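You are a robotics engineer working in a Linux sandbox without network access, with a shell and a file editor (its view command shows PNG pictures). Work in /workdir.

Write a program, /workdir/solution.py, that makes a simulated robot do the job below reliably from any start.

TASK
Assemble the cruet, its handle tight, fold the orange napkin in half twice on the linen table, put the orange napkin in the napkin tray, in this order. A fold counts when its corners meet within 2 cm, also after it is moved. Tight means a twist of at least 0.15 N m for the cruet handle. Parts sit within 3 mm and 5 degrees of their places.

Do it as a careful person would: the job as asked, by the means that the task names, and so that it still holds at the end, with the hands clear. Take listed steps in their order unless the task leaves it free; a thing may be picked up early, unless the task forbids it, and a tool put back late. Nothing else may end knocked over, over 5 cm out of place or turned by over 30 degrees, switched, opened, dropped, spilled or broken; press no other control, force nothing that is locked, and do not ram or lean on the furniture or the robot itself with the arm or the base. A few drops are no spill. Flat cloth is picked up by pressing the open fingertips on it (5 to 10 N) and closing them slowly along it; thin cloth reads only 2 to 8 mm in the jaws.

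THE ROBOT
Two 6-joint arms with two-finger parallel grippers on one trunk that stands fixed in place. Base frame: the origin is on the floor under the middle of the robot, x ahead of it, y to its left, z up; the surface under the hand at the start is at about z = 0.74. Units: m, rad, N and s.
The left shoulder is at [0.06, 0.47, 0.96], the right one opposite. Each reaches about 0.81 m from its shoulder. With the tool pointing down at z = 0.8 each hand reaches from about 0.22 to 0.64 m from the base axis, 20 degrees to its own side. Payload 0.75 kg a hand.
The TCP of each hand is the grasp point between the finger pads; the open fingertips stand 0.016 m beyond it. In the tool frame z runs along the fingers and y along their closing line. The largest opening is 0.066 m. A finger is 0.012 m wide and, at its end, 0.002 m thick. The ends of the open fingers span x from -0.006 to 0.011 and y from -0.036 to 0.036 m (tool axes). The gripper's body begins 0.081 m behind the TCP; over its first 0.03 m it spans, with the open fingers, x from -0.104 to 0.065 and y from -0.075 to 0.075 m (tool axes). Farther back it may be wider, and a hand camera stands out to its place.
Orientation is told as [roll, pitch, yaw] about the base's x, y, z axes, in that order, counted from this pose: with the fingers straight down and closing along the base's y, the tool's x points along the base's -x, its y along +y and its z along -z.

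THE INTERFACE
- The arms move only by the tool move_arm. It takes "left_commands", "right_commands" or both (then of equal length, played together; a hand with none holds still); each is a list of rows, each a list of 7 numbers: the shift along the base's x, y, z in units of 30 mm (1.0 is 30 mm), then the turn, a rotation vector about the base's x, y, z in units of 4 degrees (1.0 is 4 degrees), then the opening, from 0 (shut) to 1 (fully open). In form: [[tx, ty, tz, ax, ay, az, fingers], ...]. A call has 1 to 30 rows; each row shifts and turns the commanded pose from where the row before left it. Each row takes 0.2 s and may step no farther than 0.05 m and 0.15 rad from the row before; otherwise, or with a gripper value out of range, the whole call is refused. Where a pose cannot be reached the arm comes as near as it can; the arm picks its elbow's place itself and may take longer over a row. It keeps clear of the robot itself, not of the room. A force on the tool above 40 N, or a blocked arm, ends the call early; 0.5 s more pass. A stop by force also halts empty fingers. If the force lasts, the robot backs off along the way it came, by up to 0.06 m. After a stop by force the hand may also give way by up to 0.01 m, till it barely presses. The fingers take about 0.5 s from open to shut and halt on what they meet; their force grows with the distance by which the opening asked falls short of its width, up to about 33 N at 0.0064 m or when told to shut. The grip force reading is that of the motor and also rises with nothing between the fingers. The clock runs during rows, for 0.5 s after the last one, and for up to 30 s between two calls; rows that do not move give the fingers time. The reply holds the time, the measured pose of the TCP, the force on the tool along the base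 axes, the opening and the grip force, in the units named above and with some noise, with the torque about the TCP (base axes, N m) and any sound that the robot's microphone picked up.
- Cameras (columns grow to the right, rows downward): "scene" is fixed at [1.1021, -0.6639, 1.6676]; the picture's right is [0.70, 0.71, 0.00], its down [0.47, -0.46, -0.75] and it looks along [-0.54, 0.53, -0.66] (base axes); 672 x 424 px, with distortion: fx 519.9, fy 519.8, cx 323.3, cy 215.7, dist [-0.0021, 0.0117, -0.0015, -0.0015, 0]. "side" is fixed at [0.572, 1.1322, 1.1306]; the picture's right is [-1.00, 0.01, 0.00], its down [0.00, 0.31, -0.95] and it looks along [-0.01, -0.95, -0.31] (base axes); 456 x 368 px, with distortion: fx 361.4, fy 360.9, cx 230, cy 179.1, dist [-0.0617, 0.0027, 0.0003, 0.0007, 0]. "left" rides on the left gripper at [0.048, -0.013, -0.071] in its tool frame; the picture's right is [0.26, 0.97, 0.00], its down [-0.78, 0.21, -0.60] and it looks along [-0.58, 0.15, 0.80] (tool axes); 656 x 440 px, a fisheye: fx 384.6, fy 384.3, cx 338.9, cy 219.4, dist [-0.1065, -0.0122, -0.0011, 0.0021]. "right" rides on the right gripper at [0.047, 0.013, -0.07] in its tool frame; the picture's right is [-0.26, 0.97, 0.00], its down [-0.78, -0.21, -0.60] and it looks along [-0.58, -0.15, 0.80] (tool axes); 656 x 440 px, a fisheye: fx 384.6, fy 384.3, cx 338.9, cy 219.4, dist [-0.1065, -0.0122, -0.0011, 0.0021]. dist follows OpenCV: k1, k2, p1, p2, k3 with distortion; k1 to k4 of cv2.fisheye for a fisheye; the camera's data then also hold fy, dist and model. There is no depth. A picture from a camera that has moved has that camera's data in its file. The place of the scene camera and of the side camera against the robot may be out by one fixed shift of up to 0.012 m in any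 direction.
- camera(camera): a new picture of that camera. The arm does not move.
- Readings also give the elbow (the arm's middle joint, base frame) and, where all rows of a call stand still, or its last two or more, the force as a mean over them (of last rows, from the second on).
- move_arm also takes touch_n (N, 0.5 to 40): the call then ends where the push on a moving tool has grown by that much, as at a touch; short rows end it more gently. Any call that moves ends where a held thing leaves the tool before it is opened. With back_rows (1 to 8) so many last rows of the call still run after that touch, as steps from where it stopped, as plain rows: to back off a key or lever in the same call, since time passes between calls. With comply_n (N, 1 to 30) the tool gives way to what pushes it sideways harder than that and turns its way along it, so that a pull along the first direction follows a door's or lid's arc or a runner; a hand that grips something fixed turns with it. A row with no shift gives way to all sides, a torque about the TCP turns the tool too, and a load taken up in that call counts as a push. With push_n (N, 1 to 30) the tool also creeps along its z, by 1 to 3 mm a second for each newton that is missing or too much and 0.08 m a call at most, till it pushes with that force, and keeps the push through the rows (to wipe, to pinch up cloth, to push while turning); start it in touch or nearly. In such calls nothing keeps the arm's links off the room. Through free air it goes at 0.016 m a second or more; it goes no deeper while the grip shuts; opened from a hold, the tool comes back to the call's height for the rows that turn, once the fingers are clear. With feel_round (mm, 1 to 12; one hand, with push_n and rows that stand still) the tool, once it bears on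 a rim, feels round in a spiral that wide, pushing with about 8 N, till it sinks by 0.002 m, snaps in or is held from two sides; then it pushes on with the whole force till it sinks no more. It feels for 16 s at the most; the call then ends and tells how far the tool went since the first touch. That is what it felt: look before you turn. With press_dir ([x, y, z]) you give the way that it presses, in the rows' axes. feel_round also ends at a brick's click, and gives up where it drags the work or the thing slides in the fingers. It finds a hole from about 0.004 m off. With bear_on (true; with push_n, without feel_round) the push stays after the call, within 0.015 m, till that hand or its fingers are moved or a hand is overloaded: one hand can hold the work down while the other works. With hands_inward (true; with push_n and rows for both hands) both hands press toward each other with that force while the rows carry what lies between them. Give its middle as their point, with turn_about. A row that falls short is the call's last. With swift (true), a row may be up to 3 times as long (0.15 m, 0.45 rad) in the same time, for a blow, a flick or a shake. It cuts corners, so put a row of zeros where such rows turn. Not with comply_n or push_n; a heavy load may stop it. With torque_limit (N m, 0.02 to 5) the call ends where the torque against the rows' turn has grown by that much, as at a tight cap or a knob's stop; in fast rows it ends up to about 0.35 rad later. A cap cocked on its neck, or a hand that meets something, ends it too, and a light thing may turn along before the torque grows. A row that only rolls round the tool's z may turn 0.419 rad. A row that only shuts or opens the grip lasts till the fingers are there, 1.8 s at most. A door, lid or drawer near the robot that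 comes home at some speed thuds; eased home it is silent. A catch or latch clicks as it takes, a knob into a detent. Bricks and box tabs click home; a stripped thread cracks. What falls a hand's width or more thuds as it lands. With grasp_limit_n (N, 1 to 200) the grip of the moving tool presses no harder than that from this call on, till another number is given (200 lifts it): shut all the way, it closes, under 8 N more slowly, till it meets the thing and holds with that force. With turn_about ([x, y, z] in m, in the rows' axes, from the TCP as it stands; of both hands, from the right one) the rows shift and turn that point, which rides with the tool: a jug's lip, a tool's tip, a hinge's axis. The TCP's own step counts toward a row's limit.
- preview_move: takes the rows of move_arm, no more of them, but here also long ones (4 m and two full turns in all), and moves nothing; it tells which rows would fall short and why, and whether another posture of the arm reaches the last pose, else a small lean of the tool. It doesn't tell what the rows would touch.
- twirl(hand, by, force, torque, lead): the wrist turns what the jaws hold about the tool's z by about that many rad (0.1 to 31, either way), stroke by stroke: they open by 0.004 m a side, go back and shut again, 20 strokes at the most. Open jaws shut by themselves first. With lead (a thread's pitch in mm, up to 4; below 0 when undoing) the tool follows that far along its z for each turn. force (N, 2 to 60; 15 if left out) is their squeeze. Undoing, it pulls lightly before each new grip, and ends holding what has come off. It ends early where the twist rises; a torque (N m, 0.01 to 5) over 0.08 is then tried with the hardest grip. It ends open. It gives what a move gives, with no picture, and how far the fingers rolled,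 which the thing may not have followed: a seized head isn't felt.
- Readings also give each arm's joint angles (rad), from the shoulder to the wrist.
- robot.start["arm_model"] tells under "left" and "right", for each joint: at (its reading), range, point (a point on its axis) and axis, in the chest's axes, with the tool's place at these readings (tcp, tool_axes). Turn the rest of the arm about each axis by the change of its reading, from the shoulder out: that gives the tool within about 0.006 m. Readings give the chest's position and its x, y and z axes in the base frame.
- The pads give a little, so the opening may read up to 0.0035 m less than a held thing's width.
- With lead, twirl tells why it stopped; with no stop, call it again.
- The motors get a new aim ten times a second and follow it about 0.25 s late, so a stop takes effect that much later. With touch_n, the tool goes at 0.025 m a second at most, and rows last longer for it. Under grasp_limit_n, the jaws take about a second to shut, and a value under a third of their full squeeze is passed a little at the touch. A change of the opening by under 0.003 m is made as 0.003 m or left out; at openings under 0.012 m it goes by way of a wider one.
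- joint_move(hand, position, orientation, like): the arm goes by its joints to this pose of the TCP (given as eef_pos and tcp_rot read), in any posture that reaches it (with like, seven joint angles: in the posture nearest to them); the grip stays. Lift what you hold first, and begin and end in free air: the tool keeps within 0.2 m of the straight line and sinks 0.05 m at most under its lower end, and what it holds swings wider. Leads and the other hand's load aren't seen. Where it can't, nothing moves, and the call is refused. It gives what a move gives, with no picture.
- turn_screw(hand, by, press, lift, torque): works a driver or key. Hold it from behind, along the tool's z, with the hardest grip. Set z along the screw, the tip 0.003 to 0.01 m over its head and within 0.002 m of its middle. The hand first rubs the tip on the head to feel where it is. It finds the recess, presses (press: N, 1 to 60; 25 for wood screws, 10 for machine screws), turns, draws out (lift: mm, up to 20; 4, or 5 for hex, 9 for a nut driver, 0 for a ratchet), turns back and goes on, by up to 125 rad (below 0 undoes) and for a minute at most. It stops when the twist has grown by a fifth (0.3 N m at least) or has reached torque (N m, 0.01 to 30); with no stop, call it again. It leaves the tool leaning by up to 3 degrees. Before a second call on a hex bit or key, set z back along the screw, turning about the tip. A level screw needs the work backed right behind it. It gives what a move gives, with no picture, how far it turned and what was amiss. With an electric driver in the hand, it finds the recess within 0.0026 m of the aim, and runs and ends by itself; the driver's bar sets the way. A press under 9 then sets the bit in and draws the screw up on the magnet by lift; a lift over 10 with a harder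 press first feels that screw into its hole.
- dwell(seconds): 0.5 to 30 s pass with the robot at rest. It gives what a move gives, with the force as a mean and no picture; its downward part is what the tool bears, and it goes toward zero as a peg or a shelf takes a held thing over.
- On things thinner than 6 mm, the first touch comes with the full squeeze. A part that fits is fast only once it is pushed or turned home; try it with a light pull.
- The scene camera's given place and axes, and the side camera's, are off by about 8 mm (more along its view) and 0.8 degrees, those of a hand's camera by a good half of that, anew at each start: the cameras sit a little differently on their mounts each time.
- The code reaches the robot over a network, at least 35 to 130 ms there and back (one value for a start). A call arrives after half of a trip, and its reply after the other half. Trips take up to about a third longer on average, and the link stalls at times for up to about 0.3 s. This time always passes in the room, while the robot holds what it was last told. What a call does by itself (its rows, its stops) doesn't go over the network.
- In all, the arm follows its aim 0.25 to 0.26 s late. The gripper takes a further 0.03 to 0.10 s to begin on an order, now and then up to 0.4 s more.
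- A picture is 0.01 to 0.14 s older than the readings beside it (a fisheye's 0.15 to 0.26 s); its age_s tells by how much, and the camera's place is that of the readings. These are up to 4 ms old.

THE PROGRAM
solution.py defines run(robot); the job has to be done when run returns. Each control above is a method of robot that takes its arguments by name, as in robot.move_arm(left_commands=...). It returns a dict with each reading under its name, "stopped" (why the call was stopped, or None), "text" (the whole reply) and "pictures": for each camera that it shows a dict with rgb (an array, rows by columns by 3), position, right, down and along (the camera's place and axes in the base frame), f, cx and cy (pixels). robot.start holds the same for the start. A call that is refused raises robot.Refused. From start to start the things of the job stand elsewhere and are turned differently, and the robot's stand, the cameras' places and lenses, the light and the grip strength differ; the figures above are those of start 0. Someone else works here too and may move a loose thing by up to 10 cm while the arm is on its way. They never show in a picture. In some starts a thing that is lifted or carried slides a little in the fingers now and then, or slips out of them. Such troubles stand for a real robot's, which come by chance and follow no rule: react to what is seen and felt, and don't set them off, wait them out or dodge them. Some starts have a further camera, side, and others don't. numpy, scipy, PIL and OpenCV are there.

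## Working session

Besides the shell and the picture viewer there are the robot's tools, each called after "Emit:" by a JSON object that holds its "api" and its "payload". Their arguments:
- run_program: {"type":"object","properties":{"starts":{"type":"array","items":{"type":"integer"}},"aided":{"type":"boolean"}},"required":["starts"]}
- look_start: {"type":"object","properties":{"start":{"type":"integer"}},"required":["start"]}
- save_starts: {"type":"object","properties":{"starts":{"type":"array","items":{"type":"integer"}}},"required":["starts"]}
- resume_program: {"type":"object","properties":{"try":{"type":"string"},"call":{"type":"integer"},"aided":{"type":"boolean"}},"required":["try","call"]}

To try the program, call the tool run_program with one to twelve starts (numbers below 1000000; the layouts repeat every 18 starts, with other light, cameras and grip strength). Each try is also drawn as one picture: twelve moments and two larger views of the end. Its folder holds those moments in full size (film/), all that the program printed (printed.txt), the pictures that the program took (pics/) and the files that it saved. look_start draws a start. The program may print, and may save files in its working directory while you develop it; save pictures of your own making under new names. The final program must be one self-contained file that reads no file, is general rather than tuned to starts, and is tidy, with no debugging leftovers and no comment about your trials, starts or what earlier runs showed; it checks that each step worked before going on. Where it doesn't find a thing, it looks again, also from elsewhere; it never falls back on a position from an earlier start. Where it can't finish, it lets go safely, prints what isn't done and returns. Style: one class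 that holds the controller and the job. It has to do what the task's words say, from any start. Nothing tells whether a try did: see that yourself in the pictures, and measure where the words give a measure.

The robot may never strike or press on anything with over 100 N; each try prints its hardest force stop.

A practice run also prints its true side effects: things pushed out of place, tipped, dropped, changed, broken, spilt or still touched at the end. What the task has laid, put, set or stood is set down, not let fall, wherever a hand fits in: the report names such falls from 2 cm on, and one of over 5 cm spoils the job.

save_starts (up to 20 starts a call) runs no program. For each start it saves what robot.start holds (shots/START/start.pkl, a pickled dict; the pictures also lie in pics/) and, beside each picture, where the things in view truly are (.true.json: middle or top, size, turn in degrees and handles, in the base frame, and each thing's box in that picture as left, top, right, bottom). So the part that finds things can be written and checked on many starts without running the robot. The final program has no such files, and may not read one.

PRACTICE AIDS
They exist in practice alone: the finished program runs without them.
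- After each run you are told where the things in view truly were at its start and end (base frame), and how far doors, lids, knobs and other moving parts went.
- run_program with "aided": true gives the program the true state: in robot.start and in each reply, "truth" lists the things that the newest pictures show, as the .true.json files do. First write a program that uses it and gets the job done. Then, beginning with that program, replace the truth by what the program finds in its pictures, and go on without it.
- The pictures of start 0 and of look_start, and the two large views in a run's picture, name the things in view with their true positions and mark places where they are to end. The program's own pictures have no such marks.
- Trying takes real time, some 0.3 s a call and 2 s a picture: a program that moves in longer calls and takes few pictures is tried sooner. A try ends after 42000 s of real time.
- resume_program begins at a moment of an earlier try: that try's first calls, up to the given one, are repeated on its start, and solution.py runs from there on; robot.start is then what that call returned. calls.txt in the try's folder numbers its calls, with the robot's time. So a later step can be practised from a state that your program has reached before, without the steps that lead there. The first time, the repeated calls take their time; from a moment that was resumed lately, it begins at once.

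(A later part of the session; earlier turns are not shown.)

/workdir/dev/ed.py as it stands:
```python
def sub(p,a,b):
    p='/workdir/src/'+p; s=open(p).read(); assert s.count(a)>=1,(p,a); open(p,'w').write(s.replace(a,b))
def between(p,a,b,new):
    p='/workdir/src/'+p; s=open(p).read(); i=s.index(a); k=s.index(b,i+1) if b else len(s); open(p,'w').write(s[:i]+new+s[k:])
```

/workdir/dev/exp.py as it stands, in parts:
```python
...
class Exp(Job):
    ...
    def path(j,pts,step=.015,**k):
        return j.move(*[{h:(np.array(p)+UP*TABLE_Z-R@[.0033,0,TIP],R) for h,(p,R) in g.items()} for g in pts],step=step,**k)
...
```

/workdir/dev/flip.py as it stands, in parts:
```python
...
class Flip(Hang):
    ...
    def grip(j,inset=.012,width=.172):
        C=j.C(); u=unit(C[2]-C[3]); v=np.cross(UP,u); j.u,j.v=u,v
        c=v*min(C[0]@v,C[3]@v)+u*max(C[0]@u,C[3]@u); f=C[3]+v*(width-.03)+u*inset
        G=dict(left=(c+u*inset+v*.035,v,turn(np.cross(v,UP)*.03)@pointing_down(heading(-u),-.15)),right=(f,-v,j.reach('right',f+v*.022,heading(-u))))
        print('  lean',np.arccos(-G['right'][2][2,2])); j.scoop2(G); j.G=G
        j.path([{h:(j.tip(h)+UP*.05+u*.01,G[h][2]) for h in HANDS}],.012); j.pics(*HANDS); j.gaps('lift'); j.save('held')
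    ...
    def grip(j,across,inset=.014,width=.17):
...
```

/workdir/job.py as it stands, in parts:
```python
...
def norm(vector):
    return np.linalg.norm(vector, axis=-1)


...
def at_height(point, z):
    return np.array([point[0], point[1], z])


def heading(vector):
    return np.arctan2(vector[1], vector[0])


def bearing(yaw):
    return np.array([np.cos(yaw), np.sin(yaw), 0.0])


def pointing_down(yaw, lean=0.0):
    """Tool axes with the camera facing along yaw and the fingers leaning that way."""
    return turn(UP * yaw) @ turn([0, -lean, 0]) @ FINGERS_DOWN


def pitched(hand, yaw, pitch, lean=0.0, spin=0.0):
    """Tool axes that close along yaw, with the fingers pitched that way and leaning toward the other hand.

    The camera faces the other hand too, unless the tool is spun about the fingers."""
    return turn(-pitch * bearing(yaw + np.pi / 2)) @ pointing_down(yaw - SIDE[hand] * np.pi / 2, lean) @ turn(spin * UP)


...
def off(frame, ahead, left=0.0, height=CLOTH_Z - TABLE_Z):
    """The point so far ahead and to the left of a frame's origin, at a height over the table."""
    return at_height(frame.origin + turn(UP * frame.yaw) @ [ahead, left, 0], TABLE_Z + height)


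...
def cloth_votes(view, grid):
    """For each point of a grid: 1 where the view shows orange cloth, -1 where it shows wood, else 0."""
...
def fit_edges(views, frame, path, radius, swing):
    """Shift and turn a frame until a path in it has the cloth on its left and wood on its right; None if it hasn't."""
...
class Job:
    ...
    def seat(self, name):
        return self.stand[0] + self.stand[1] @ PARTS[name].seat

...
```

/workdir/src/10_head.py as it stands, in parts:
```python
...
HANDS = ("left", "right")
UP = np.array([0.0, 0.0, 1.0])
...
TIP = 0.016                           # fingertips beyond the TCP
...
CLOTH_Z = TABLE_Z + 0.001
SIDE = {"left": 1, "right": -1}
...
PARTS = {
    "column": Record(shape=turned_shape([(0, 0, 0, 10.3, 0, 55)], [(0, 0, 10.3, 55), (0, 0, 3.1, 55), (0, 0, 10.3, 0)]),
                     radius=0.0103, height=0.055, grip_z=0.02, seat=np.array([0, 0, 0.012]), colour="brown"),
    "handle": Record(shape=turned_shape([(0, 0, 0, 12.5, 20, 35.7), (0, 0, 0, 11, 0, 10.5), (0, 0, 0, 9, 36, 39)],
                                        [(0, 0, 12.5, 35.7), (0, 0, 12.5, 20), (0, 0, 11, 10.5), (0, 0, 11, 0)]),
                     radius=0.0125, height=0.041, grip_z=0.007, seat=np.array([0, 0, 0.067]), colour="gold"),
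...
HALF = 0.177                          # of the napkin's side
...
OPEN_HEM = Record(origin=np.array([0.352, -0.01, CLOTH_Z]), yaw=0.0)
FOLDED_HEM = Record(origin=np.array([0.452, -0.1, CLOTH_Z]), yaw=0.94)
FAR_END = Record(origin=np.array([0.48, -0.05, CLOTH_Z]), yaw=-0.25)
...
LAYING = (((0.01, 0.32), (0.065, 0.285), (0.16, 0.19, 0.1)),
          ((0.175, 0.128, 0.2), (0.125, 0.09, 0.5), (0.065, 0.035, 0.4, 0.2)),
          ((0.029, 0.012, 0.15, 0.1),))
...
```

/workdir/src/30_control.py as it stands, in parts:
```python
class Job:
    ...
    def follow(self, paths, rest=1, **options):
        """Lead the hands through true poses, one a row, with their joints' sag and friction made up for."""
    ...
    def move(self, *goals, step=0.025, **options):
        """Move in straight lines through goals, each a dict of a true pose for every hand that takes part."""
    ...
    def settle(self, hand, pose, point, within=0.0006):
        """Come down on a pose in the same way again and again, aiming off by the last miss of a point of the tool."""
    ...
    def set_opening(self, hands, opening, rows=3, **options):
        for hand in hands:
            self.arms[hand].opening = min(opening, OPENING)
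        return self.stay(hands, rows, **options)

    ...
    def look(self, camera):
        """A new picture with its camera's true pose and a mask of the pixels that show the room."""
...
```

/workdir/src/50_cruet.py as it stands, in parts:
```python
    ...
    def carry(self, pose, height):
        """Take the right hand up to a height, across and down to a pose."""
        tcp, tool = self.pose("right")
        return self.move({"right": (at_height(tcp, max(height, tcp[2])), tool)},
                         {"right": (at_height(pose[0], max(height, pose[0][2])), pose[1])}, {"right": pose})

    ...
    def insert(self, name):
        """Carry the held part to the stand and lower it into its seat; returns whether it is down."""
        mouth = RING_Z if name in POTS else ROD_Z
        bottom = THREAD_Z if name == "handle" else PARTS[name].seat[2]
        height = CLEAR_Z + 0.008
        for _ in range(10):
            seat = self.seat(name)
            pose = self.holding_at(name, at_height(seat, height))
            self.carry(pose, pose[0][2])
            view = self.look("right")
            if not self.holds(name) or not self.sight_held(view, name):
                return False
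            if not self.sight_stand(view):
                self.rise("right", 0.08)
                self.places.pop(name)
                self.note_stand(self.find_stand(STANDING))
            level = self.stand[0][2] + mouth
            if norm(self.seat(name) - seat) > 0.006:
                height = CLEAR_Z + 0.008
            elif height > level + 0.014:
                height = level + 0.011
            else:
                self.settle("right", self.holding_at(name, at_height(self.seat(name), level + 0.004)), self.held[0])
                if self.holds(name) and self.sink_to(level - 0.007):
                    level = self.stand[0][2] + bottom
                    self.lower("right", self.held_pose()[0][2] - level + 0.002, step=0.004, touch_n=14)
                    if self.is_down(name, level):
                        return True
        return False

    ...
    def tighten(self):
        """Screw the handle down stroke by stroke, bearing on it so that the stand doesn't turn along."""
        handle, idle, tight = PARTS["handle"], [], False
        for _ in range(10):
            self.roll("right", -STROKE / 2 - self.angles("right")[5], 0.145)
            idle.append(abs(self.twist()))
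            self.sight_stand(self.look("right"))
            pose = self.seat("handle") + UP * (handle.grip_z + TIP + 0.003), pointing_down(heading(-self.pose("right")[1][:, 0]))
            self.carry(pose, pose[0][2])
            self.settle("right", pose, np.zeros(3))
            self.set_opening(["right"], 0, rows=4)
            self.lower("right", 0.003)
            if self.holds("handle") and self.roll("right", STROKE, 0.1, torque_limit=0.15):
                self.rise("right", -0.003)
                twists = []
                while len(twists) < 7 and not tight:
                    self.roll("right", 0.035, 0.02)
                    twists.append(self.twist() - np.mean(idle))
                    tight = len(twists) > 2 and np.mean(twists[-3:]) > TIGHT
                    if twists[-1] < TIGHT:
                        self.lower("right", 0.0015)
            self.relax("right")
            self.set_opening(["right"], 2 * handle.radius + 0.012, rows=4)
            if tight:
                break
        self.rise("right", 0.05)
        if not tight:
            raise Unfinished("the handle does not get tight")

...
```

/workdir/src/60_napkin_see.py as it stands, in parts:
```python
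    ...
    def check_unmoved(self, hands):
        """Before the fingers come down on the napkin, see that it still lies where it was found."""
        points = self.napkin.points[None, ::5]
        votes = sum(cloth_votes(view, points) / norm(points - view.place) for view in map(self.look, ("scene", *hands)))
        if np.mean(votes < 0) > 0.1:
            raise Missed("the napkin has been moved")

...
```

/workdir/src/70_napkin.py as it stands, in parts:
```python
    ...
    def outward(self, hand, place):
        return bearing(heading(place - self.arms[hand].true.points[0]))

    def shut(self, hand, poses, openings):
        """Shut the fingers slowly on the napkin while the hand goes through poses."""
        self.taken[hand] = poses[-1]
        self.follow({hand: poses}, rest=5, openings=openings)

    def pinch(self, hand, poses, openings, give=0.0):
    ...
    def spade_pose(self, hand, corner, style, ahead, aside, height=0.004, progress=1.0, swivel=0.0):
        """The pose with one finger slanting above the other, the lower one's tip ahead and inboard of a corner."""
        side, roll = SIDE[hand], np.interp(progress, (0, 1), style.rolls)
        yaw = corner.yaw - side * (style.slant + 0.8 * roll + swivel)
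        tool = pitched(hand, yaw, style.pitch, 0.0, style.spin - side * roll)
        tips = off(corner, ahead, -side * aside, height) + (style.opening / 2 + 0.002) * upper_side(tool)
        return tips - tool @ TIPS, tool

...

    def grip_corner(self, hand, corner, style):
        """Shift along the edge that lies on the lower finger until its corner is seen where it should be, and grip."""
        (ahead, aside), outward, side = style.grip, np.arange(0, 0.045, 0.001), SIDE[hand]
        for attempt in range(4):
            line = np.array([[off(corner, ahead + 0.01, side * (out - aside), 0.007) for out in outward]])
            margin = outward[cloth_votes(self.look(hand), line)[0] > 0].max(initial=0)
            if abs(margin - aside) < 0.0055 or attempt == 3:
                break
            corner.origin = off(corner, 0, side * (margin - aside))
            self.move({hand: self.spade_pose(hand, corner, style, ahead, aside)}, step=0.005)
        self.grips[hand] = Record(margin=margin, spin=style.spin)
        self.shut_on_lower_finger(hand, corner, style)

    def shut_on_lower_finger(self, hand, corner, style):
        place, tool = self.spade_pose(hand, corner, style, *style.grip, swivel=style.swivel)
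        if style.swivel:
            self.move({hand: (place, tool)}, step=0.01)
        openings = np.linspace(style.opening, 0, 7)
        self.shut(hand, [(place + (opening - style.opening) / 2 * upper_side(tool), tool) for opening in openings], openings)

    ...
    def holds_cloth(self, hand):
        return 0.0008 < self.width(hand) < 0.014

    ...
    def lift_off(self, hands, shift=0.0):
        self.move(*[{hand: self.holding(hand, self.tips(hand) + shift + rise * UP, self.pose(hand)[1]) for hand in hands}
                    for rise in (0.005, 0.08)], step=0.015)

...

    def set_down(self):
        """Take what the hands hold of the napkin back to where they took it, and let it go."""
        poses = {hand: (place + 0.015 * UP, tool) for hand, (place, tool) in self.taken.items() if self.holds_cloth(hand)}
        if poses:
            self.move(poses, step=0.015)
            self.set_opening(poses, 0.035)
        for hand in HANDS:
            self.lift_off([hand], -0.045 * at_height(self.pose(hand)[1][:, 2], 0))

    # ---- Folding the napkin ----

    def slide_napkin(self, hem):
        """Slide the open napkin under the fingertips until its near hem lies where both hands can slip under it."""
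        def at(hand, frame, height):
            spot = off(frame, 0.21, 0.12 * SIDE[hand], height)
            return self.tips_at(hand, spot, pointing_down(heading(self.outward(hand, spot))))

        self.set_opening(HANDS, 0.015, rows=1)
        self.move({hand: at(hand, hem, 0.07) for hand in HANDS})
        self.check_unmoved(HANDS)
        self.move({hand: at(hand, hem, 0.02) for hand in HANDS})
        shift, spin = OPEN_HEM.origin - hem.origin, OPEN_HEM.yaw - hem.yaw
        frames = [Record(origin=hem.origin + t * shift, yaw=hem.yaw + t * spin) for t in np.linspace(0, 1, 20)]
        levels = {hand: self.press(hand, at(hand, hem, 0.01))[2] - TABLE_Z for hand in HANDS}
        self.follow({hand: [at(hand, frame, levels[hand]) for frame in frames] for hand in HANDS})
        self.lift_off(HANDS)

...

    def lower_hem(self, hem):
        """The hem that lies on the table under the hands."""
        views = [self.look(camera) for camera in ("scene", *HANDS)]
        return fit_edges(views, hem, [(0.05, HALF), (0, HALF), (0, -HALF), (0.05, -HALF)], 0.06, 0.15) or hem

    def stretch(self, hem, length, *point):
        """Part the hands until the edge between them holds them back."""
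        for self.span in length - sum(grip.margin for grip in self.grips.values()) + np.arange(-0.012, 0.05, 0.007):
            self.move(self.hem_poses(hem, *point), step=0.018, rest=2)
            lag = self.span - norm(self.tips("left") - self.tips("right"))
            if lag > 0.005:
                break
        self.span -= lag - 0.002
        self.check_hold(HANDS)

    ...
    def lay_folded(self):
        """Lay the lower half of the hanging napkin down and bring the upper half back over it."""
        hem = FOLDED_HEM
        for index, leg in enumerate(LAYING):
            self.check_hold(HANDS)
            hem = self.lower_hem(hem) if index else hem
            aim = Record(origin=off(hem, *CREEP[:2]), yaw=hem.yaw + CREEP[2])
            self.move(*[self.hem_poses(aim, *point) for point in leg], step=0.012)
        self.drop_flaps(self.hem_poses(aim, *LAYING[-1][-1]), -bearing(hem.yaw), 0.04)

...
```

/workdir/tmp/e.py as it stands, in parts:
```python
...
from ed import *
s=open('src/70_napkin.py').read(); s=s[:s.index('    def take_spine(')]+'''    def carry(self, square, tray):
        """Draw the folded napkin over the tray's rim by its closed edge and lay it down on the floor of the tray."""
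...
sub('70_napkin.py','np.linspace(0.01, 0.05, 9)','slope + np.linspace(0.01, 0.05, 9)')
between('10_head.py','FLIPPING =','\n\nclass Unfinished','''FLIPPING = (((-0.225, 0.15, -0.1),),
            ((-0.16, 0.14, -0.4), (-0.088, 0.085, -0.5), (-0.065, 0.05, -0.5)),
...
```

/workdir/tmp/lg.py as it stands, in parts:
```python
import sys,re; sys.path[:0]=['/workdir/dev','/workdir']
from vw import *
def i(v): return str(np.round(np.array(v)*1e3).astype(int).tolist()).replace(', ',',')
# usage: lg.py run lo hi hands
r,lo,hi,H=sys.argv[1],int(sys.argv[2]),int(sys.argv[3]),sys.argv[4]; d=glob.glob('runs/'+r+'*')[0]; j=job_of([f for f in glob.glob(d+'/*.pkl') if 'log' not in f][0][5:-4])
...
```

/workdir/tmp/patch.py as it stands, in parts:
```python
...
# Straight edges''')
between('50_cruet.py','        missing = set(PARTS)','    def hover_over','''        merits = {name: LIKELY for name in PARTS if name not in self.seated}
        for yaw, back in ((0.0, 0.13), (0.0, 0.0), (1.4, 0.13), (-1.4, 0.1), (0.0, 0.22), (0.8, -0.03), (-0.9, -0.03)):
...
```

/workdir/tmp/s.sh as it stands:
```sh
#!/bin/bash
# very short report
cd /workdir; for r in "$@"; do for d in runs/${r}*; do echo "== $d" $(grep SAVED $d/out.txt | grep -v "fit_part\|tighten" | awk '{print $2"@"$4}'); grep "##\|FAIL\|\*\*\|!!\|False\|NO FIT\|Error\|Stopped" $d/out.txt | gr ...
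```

```bash
cd /workdir && python3 - <<'E'
import sys; sys.path[:0]=['dev']
from ed import *
N='70_napkin.py'
sub(N,'''        self.follow({hand: poses}, rest=5, openings=openings)
''','''        if self.follow({hand: poses}, rest=5, openings=openings):
            self.set_opening([hand], 0, rows=6)
''')
sub(N,'tool = pitched(hand, yaw, style.pitch, 0.0,','tool = pitched(hand, yaw, style.pitch - swivel / 8, 0.0,')
between(N,'    def grip_corner(','    def shut_on_lower_finger(','''    def margin(self, hand, corner, style):
        """How far the cloth reaches outward from the lower finger; somewhat too far if its edge is out of sight."""
        (ahead, aside), outward = style.grip, np.arange(0, 0.045, 0.001)
        line = np.array([[off(corner, ahead + 0.01, SIDE[hand] * (out - aside), 0.007) for out in outward]])
        votes = cloth_votes(self.look(hand), line)[0]
        return outward[votes > 0].max(initial=0 if (votes < 0).any() else aside + 0.012)

    def grip_corner(self, hand, corner, style):
        """Shift along the edge that lies on the lower finger until its corner is where it should be, and grip."""
        for _ in range(4):
            excess = self.margin(hand, corner, style) - style.grip[1]
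            shift = excess if abs(excess) > 0.0055 else 0.0
            if shift:
                corner.origin = off(corner, 0, SIDE[hand] * shift)
                self.move({hand: self.spade_pose(hand, corner, style, *style.grip)}, step=0.005)
            if shift <= 0:
                break
        self.grips[hand] = Record(margin=style.grip[1] + excess - shift, spin=style.spin)
        self.shut_on_lower_finger(hand, corner, style)

''')
between(N,'    def set_down(','    # ---- Folding','''    def set_down(self):
        """Take what the hands hold of the napkin back to where they took it, let it go and draw the hands out."""
        poses = {hand: (place + 0.015 * UP, tool) for hand, (place, tool) in self.taken.items()
                 if self.arms[hand].opening == 0 and self.holds_cloth(hand)}
        for hand in set(HANDS) - set(poses):
            self.draw_out(hand)
        if poses:
            self.move(poses, step=0.015, touch_n=15)
            self.set_opening(poses, 0.035)
        for hand in poses:
            self.draw_out(hand)

    def draw_out(self, hand):
        self.lift_off([hand], -0.045 * at_height(self.pose(hand)[1][:, 2], 0))

''')
sub(N,'''        """Slide the open napkin under the fingertips until its near hem lies where both hands can slip under it."""
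''','''        """Draw the open napkin by its leading edge until its near hem lies where both hands can slip under it."""
''')
sub(N,'spot = off(frame, 0.21, 0.12 * SIDE[hand], height)','spot = off(frame, 0.315 if shift[0] > -0.015 else 0.04, 0.135 * SIDE[hand], height)')
sub(N,'''        shift, spin = OPEN_HEM.origin - hem.origin, OPEN_HEM.yaw - hem.yaw
''','')
sub(N,'''        self.set_opening(HANDS, 0.015, rows=1)
''','''        shift, spin = OPEN_HEM.origin - hem.origin, OPEN_HEM.yaw - hem.yaw
        self.set_opening(HANDS, 0.015, rows=1)
''')
between(N,'    def lower_hem(','    def stretch(','''    def lower_hem(self, hem, by_corners):
        """The hem that lies on the table under the hands, found by its corners or else by its line alone."""
        views = [self.look(camera) for camera in ("scene", *HANDS)]
        if by_corners:
            return fit_edges(views, hem, [(0.04, HALF), (0, HALF), (0, -HALF), (0.04, -HALF)], 0.03, 0.12) or hem
        line = fit_edges(views, hem, [(0, HALF - 0.02), (0, 0.02 - HALF)], 0.03, 0.08) or hem
        return Record(origin=off(hem, (line.origin - hem.origin) @ bearing(line.yaw)), yaw=line.yaw)

''')
sub(N,'''        hem = FOLDED_HEM
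''','''        hem = Record(origin=off(FOLDED_HEM, 0.003, -0.008), yaw=FOLDED_HEM.yaw + 0.015)
''')
sub(N,'self.lower_hem(hem) if index','self.lower_hem(hem, index > 1) if index')
sub('10_head.py','(0.065, 0.035, 0.4, 0.2)','(0.065, 0.035, 0.4, 0.1)')
sub('10_head.py','np.array([0.452, -0.1, CLOTH_Z])','np.array([0.456, -0.1, CLOTH_Z])')
sub('50_cruet.py','''handle, idle, tight = PARTS["handle"], [], False''','''handle, home, idle, tight = PARTS["handle"], self.seat("handle"), [], False''')
between('50_cruet.py','            pose = self.seat("handle") + UP','            self.carry(pose, pose[0][2])\n            self.settle("right", pose, np','''            back = at_height(home - self.seat("handle"), 0)
            place = self.seat("handle") + back * min(0.15, 0.002 / max(norm(back), 0.001))
            pose = place + UP * (handle.grip_z + TIP + 0.003), pointing_down(heading(-self.pose("right")[1][:, 0]))
''')
sub('60_napkin_see.py','np.mean(votes < 0) > 0.1','np.mean(votes < 0) > 0.13')
E
./build.sh; grep -h unmoved runs/142*/out.txt | awk '{printf "%s ",$3}'; sed -i 's/grep -v "!!.\*orange/grep -v "!!.*cruet handle\\|!!.*orange/;s/held3/held[34]/;s/ | cut -c1-130; done/ | sed "s,: row [0-9]* (row [0-9]*: the arm would,,;s,; short by.*,," | cut -c1-120 | head -${HEAD:-12}; done/' tmp/s.sh
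```

```text
0.006 0.010 0.008 0.017 0.009 0.006 0.003 0.018 0.018 0.002 0.005 0.019 0.086 0.005 0.081 0.004 0.013 0.012 0.008 0.021 0.019 0.009 0.035 0.009 0.007 0.004 0.006 0.021 
```

Emit:
{"api": "run_program", "payload": {"starts": [27,30,18,20,22,29], "aided": true}}

```text
start 27: the program ran to its end; ended at 689 s after 434 calls; force stops 2, the hardest at 41 N; side effects: none; picture: runs/143_start27/film.png
truly, at the start (base frame, m): salt pot middle [0.355, -0.272, 0.775], turned -90.0 degrees; pepper pot middle [0.355, -0.342, 0.775], turned -90.0 degrees; oregano pot middle [0.433, -0.45, 0.775], turned -90.0 degrees; mustard pot middle [0.352, -0.418, 0.775], turned -90.0 degrees; cruet column middle [0.5, -0.45, 0.771], turned -90.0 degrees; cruet handle middle [0.55, -0.42, 0.764], turned -90.0 degrees; orange napkin middle [0.502, -0.036, 0.741], its own corners [[0.314, 0.132, 0.741], [0.338, -0.223, 0.741], [0.688, -0.199, 0.741], [0.666, 0.147, 0.741]], 97% lying open; linen table top [0.545, -0.02, 0.74], turned -90.0 degrees; napkin tray top [0.445, 0.32, 0.745], turned -90.0 degrees; cruet tray middle [0.445, -0.36, 0.746], turned -90.0 degrees; cruet stand middle [0.489, -0.324, 0.783], turned -90.0 degrees
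truly, at the end (base frame, m): salt pot middle [0.52, -0.364, 0.787], turned -153.0 degrees; pepper pot middle [0.524, -0.297, 0.787], turned -114.0 degrees; oregano pot middle [0.458, -0.293, 0.787], turned -108.0 degrees; mustard pot middle [0.453, -0.36, 0.787], turned -68.0 degrees; cruet column middle [0.489, -0.329, 0.783], turned -97.0 degrees; cruet handle middle [0.489, -0.328, 0.831], turned -61.0 degrees; orange napkin middle [0.454, 0.322, 0.749], its own corners [[0.542, 0.25, 0.749], [0.52, 0.223, 0.747], [0.53, 0.222, 0.746], [0.537, 0.244, 0.749]], 26% lying open; linen table top [0.545, -0.02, 0.74], turned -90.0 degrees; napkin tray top [0.445, 0.32, 0.745], turned -90.0 degrees; napkin tray middle [0.445, 0.32, 0.755], turned -90.0 degrees; cruet tray middle [0.446, -0.36, 0.746], turned -90.0 degrees; cruet stand middle [0.489, -0.328, 0.783], turned -93.0 degrees

start 30: the program ran to its end; ended at 628 s after 395 calls; force stops 0; side effects: none; picture: runs/143_start30/film.png
truly, at the start (base frame, m): salt pot middle [0.355, -0.272, 0.775], turned -90.0 degrees; pepper pot middle [0.355, -0.342, 0.775], turned -90.0 degrees; oregano pot middle [0.433, -0.45, 0.775], turned -90.0 degrees; mustard pot middle [0.352, -0.418, 0.775], turned -90.0 degrees; cruet column middle [0.5, -0.45, 0.771], turned -90.0 degrees; cruet handle middle [0.55, -0.42, 0.764], turned -90.0 degrees; orange napkin middle [0.491, -0.001, 0.741], its own corners [[0.323, 0.186, 0.741], [0.307, -0.169, 0.741], [0.658, -0.184, 0.741], [0.674, 0.162, 0.741]], 98% lying open; linen table top [0.545, -0.02, 0.74], turned -90.0 degrees; napkin tray top [0.445, 0.32, 0.745], turned -90.0 degrees; cruet tray middle [0.445, -0.36, 0.746], turned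 -90.0 degrees; cruet stand middle [0.489, -0.324, 0.783], turned -90.0 degrees
truly, at the end (base frame, m): salt pot middle [0.519, -0.358, 0.787], turned -153.0 degrees; pepper pot middle [0.524, -0.292, 0.787], turned -119.0 degrees; oregano pot middle [0.458, -0.287, 0.787], turned -105.0 degrees; mustard pot middle [0.453, -0.354, 0.787], turned -66.0 degrees; cruet column middle [0.488, -0.323, 0.783], turned -102.0 degrees; cruet handle middle [0.488, -0.323, 0.831], turned -64.0 degrees; orange napkin middle [0.435, -0.031, 0.745], its own corners [[0.523, -0.132, 0.745], [0.503, -0.15, 0.741], [0.512, -0.148, 0.741], [0.334, 0.077, 0.741]], 31% lying open; linen table top [0.545, -0.02, 0.74], turned -90.0 degrees; napkin tray top [0.445, 0.32, 0.745], turned -90.0 degrees; napkin tray middle [0.445, 0.32, 0.755], turned -90.0 degrees; cruet tray middle [0.445, -0.36, 0.746], turned -90.0 degrees; cruet stand middle [0.488, -0.323, 0.783], turned -94.0 degrees

start 18: the program ran to its end; ended at 689 s after 438 calls; force stops 0; side effects: none; picture: runs/143_start18/film.png
truly, at the start (base frame, m): salt pot middle [0.355, -0.272, 0.775], turned -90.0 degrees; pepper pot middle [0.355, -0.342, 0.775], turned -90.0 degrees; oregano pot middle [0.433, -0.45, 0.775], turned -90.0 degrees; mustard pot middle [0.352, -0.418, 0.775], turned -90.0 degrees; cruet column middle [0.5, -0.45, 0.771], turned -90.0 degrees; cruet handle middle [0.55, -0.42, 0.764], turned -90.0 degrees; orange napkin middle [0.452, 0.001, 0.741], its own corners [[0.273, 0.179, 0.741], [0.278, -0.177, 0.741], [0.629, -0.172, 0.741], [0.625, 0.175, 0.741]], 98% lying open; linen table top [0.545, -0.02, 0.74], turned -90.0 degrees; napkin tray top [0.445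, 0.32, 0.745], turned -90.0 degrees; cruet stand middle [0.489, -0.324, 0.783], turned -90.0 degrees; cruet tray middle [0.445, -0.36, 0.746], turned -90.0 degrees; napkin tray middle [0.445, 0.32, 0.755], turned -90.0 degrees
truly, at the end (base frame, m): salt pot middle [0.522, -0.353, 0.787], turned -151.0 degrees; pepper pot middle [0.525, -0.287, 0.787], turned -112.0 degrees; oregano pot middle [0.458, -0.286, 0.787], turned -106.0 degrees; mustard pot middle [0.455, -0.352, 0.787], turned -67.0 degrees; cruet column middle [0.491, -0.32, 0.783], turned -101.0 degrees; cruet handle middle [0.49, -0.32, 0.831], turned -52.0 degrees; orange napkin middle [0.45, 0.323, 0.748], its own corners [[0.539, 0.247, 0.748], [0.533, 0.237, 0.747], [0.533, 0.233, 0.746], [0.535, 0.244, 0.749]], 26% lying open; linen table top [0.545, -0.02, 0.74], turned -90.0 degrees; napkin tray top [0.445, 0.32, 0.745], turned -90.0 degrees; napkin tray middle [0.445, 0.32, 0.755], turned -90.0 degrees; cruet tray middle [0.446, -0.358, 0.746], turned -90.0 degrees; cruet stand middle [0.49, -0.32, 0.783], turned -92.0 degrees

start 20: the program ran to its end; ended at 859 s after 520 calls; force stops 0; side effects: none; picture: runs/143_start20/film.png
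truly, at the start (base frame, m): salt pot middle [0.355, -0.272, 0.775], turned -90.0 degrees; pepper pot middle [0.355, -0.342, 0.775], turned -90.0 degrees; oregano pot middle [0.433, -0.45, 0.775], turned -90.0 degrees; mustard pot middle [0.352, -0.418, 0.775], turned -90.0 degrees; cruet column middle [0.5, -0.45, 0.771], turned -90.0 degrees; cruet handle middle [0.55, -0.42, 0.764], turned -90.0 degrees; orange napkin middle [0.46, -0.042, 0.741], its own corners [[0.285, 0.139, 0.741], [0.283, -0.217, 0.741], [0.634, -0.219, 0.741], [0.637, 0.128, 0.741]], 97% lying open; linen table top [0.545, -0.02, 0.74], turned -90.0 degrees; napkin tray top [0.445, 0.32, 0.745], turned -90.0 degrees
truly, at the end (base frame, m): salt pot middle [0.461, -0.388, 0.787], turned 132.0 degrees; pepper pot middle [0.527, -0.379, 0.787], turned 163.0 degrees; oregano pot middle [0.519, -0.313, 0.787], turned 110.0 degrees; mustard pot middle [0.452, -0.322, 0.787], turned -142.0 degrees; cruet column middle [0.49, -0.35, 0.783], turned -180.0 degrees; cruet handle middle [0.49, -0.35, 0.831], turned -137.0 degrees; orange napkin middle [0.448, 0.299, 0.749], its own corners [[0.532, 0.235, 0.748], [0.537, 0.229, 0.746], [0.536, 0.209, 0.766], [0.533, 0.211, 0.763]], 27% lying open; linen table top [0.545, -0.02, 0.74], turned -90.0 degrees; napkin tray top [0.445, 0.32, 0.745], turned -90.0 degrees; napkin tray middle [0.445, 0.32, 0.755], turned -90.0 degrees; cruet tray middle [0.447, -0.36, 0.746], turned -90.0 degrees; cruet stand middle [0.49, -0.35, 0.783], turned -172.0 degrees

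start 22: the program ran to its end; ended at 709 s after 442 calls; force stops 0; side effects: none; picture: runs/143_start22/film.png
truly, at the start (base frame, m): salt pot middle [0.355, -0.272, 0.775], turned -90.0 degrees; pepper pot middle [0.355, -0.342, 0.775], turned -90.0 degrees; oregano pot middle [0.433, -0.45, 0.775], turned -90.0 degrees; mustard pot middle [0.352, -0.418, 0.775], turned -90.0 degrees; cruet column middle [0.5, -0.45, 0.771], turned -90.0 degrees; cruet handle middle [0.55, -0.42, 0.764], turned -90.0 degrees; orange napkin middle [0.414, -0.021, 0.741], its own corners [[0.21, 0.126, 0.741], [0.27, -0.224, 0.741], [0.616, -0.164, 0.741], [0.558, 0.178, 0.741]], 98% lying open; linen table top [0.545, -0.02, 0.74], turned -90.0 degrees; napkin tray top [0.445, 0.32, 0.745], turned -90.0 degrees; cruet tray middle [0.445, -0.36, 0.746], turned -90.0 degrees; cruet stand middle [0.489, -0.324, 0.783], turned -90.0 degrees; napkin tray middle [0.445, 0.32, 0.755], turned -90.0 degrees
truly, at the end (base frame, m): salt pot middle [0.522, -0.356, 0.787], turned -152.0 degrees; pepper pot middle [0.522, -0.289, 0.787], turned -118.0 degrees; oregano pot middle [0.456, -0.287, 0.787], turned -106.0 degrees; mustard pot middle [0.455, -0.354, 0.787], turned -67.0 degrees; cruet column middle [0.489, -0.321, 0.783], turned -94.0 degrees; cruet handle middle [0.489, -0.322, 0.831], turned -63.0 degrees; orange napkin middle [0.437, 0.33, 0.748], its own corners [[0.527, 0.263, 0.749], [0.528, 0.247, 0.746], [0.521, 0.235, 0.746], [0.522, 0.265, 0.75]], 27% lying open; linen table top [0.545, -0.02, 0.74], turned -90.0 degrees; napkin tray top [0.445, 0.32, 0.745], turned -90.0 degrees; napkin tray middle [0.445, 0.32, 0.755], turned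 -90.0 degrees; cruet tray middle [0.446, -0.359, 0.746], turned -90.0 degrees; cruet stand middle [0.489, -0.322, 0.783], turned -91.0 degrees

start 29: the program ran to its end; ended at 395 s after 254 calls; force stops 0; side effects: none; picture: runs/143_start29/film.png
truly, at the start (base frame, m): salt pot middle [0.405, -0.272, 0.775], turned -90.0 degrees; pepper pot middle [0.405, -0.342, 0.775], turned -90.0 degrees; oregano pot middle [0.483, -0.45, 0.775], turned -90.0 degrees; mustard pot middle [0.402, -0.418, 0.775], turned -90.0 degrees; cruet column middle [0.55, -0.45, 0.771], turned -90.0 degrees; cruet handle middle [0.6, -0.42, 0.764], turned -90.0 degrees; orange napkin middle [0.471, -0.011, 0.741], its own corners [[0.311, 0.183, 0.741], [0.28, -0.171, 0.741], [0.63, -0.201, 0.741], [0.661, 0.145, 0.741]], 98% lying open; linen table top [0.595, -0.02, 0.74], turned -90.0 degrees; napkin tray top [0.495, 0.32, 0.745], turned -90.0 degrees; napkin tray middle [0.495, 0.32, 0.755], turned -90.0 degrees
truly, at the end (base frame, m): salt pot middle [0.572, -0.364, 0.787], turned -153.0 degrees; pepper pot middle [0.578, -0.298, 0.787], turned -119.0 degrees; oregano pot middle [0.512, -0.294, 0.787], turned -109.0 degrees; mustard pot middle [0.506, -0.36, 0.787], turned -69.0 degrees; cruet column middle [0.542, -0.329, 0.783], turned -104.0 degrees; cruet handle middle [0.542, -0.329, 0.831], turned -70.0 degrees; orange napkin middle [0.512, 0.005, 0.741], its own corners [[0.357, 0.203, 0.741], [0.316, -0.15, 0.741], [0.662, -0.193, 0.741], [0.708, 0.159, 0.741]], 99% lying open; linen table top [0.595, -0.02, 0.74], turned -90.0 degrees; napkin tray top [0.495, 0.32, 0.745], turned -90.0 degrees; napkin tray middle [0.495,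 0.32, 0.755], turned -90.0 degrees; cruet tray middle [0.497, -0.361, 0.746], turned -90.0 degrees; cruet stand middle [0.542, -0.329, 0.783], turned -94.0 degrees
```

```bash
cd /workdir && tmp/s.sh 143
```

```text
== runs/143_start18 cruet@219 take@265 two@297 hang@306 fold1@319 pair@352 held2@367 fold2@384 held4@421
[319] ## fold1 0-3[-6,-6] 1-2[1,0] z [4,2,1,1] gap 9 top 7
[384] ## fold2 span 0.126 3-2[2,11] 0-2[3,12] 1-2[-2,0] z [3,2,1,3] gap 13 top 20
[429] ## tray 3-2[2,11] 0-2[6,14] 1-2[0,4] z [8,7,6,9] gap 15 top 21
== runs/143_start20 cruet@293 take@338 two@374 hang@383 fold1@396 pair@430 held2@445 fold2@466 held4@503
  ** [105] stopped in row 5 (right hand): the held thing left the tool; the commanded pose is now the measured one
[104-106] insert oregano -> False (-26 -153.4 88.9)
[109-110] sits oregano -> False seen(-24.3 -155.6 -12.4) true(-23.7 -156.3 -12) tilt0
  !! [111] oregano pot (433 -450 775) -> (449 -442 775) -90 tilt 0
  !! [112] oregano pot (449 -442 775) -> (483 -434 776) -100 tilt 2
[110-114] pick oregano -> False w0.0588 fit(489.9 -429.6 743.6) s0.78 n196 c0.00
[117-118] sits oregano -> False seen(32.5 -142.2 -12.4) true(33.3 -142.3 -12) tilt0
  !! [223] oregano pot (456 -291 790) -> (457 -303 787) -165 tilt 0
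  !! [223] mustard pot (456 -358 792) -> (459 -369 787) -57 tilt 0
  !! [236] cruet column (489 -324 784) -> (492 -336 783) -95 tilt 0
  !! [240] salt pot (522 -358 791) -> (521 -371 789) -144 tilt 2
  !! [240] pepper pot (522 -291 789) -> (518 -306 788) -113 tilt 2
== runs/143_start22 cruet@226 take@272 two@301 hang@309 fold1@322 pair@355 held2@370 fold2@388 held4@425
[322] ## fold1 0-3[-4,-6] 1-2[-18,-4] z [1,1,1,1] gap 18 top 18
[388] ## fold2 span 0.125 3-2[7,-7] 0-2[6,-9] 1-2[6,-18] z [4,2,1,7] gap 19 top 20
[433] ## tray 3-2[1,30] 0-2[6,28] 1-2[7,12] z [9,6,6,10] gap 30 top 26
== runs/143_start27 cruet@221 take@247 two@296 hang@300 fold1@313 pair@346 held2@361 fold2@380 held4@417
  ** [262] stopped in row 5 (right hand): the force on the tool passed its limit at 41 N (the readings are from after th
  ** [294] stopped in row 4 (left hand): the force on the tool passed its limit at 41 N (the readings are from after the
[313] ## fold1 0-3[8,-20] 1-2[0,14] z [18,2,1,1] gap 27 top 21
[380] ## fold2 span 0.136 3-2[4,24] 0-2[3,29] 1-2[-12,-1] z [4,2,1,4] gap 34 top 27
[425] ## tray 3-2[7,22] 0-2[12,28] 1-2[-10,1] z [9,7,6,9] gap 35 top 30
== runs/143_start29 cruet@212
Stopped because the napkin is not seen to lie open. Not done: the napkin's first fold, its second fold, putting it in th
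[249] FAIL set_down the napkin is not seen to lie open
== runs/143_start30 cruet@229 take@254 two@287 hang@296 fold1@309 pair@341 held2@354 fold2@372
[309] ## fold1 0-3[-6,0] 1-2[1,3] z [2,2,1,1] gap 6 top 6
[372] ## fold2 span 0.122 3-2[-225,178] 0-2[7,18] 1-2[-8,-4] z [5,1,1,1] gap 287 top 30
Stopped because the napkin is not seen to lie folded twice. Not done: its second fold, putting it in the napkin tray.
[390] FAIL set_down the napkin is not seen to lie folded twice
```

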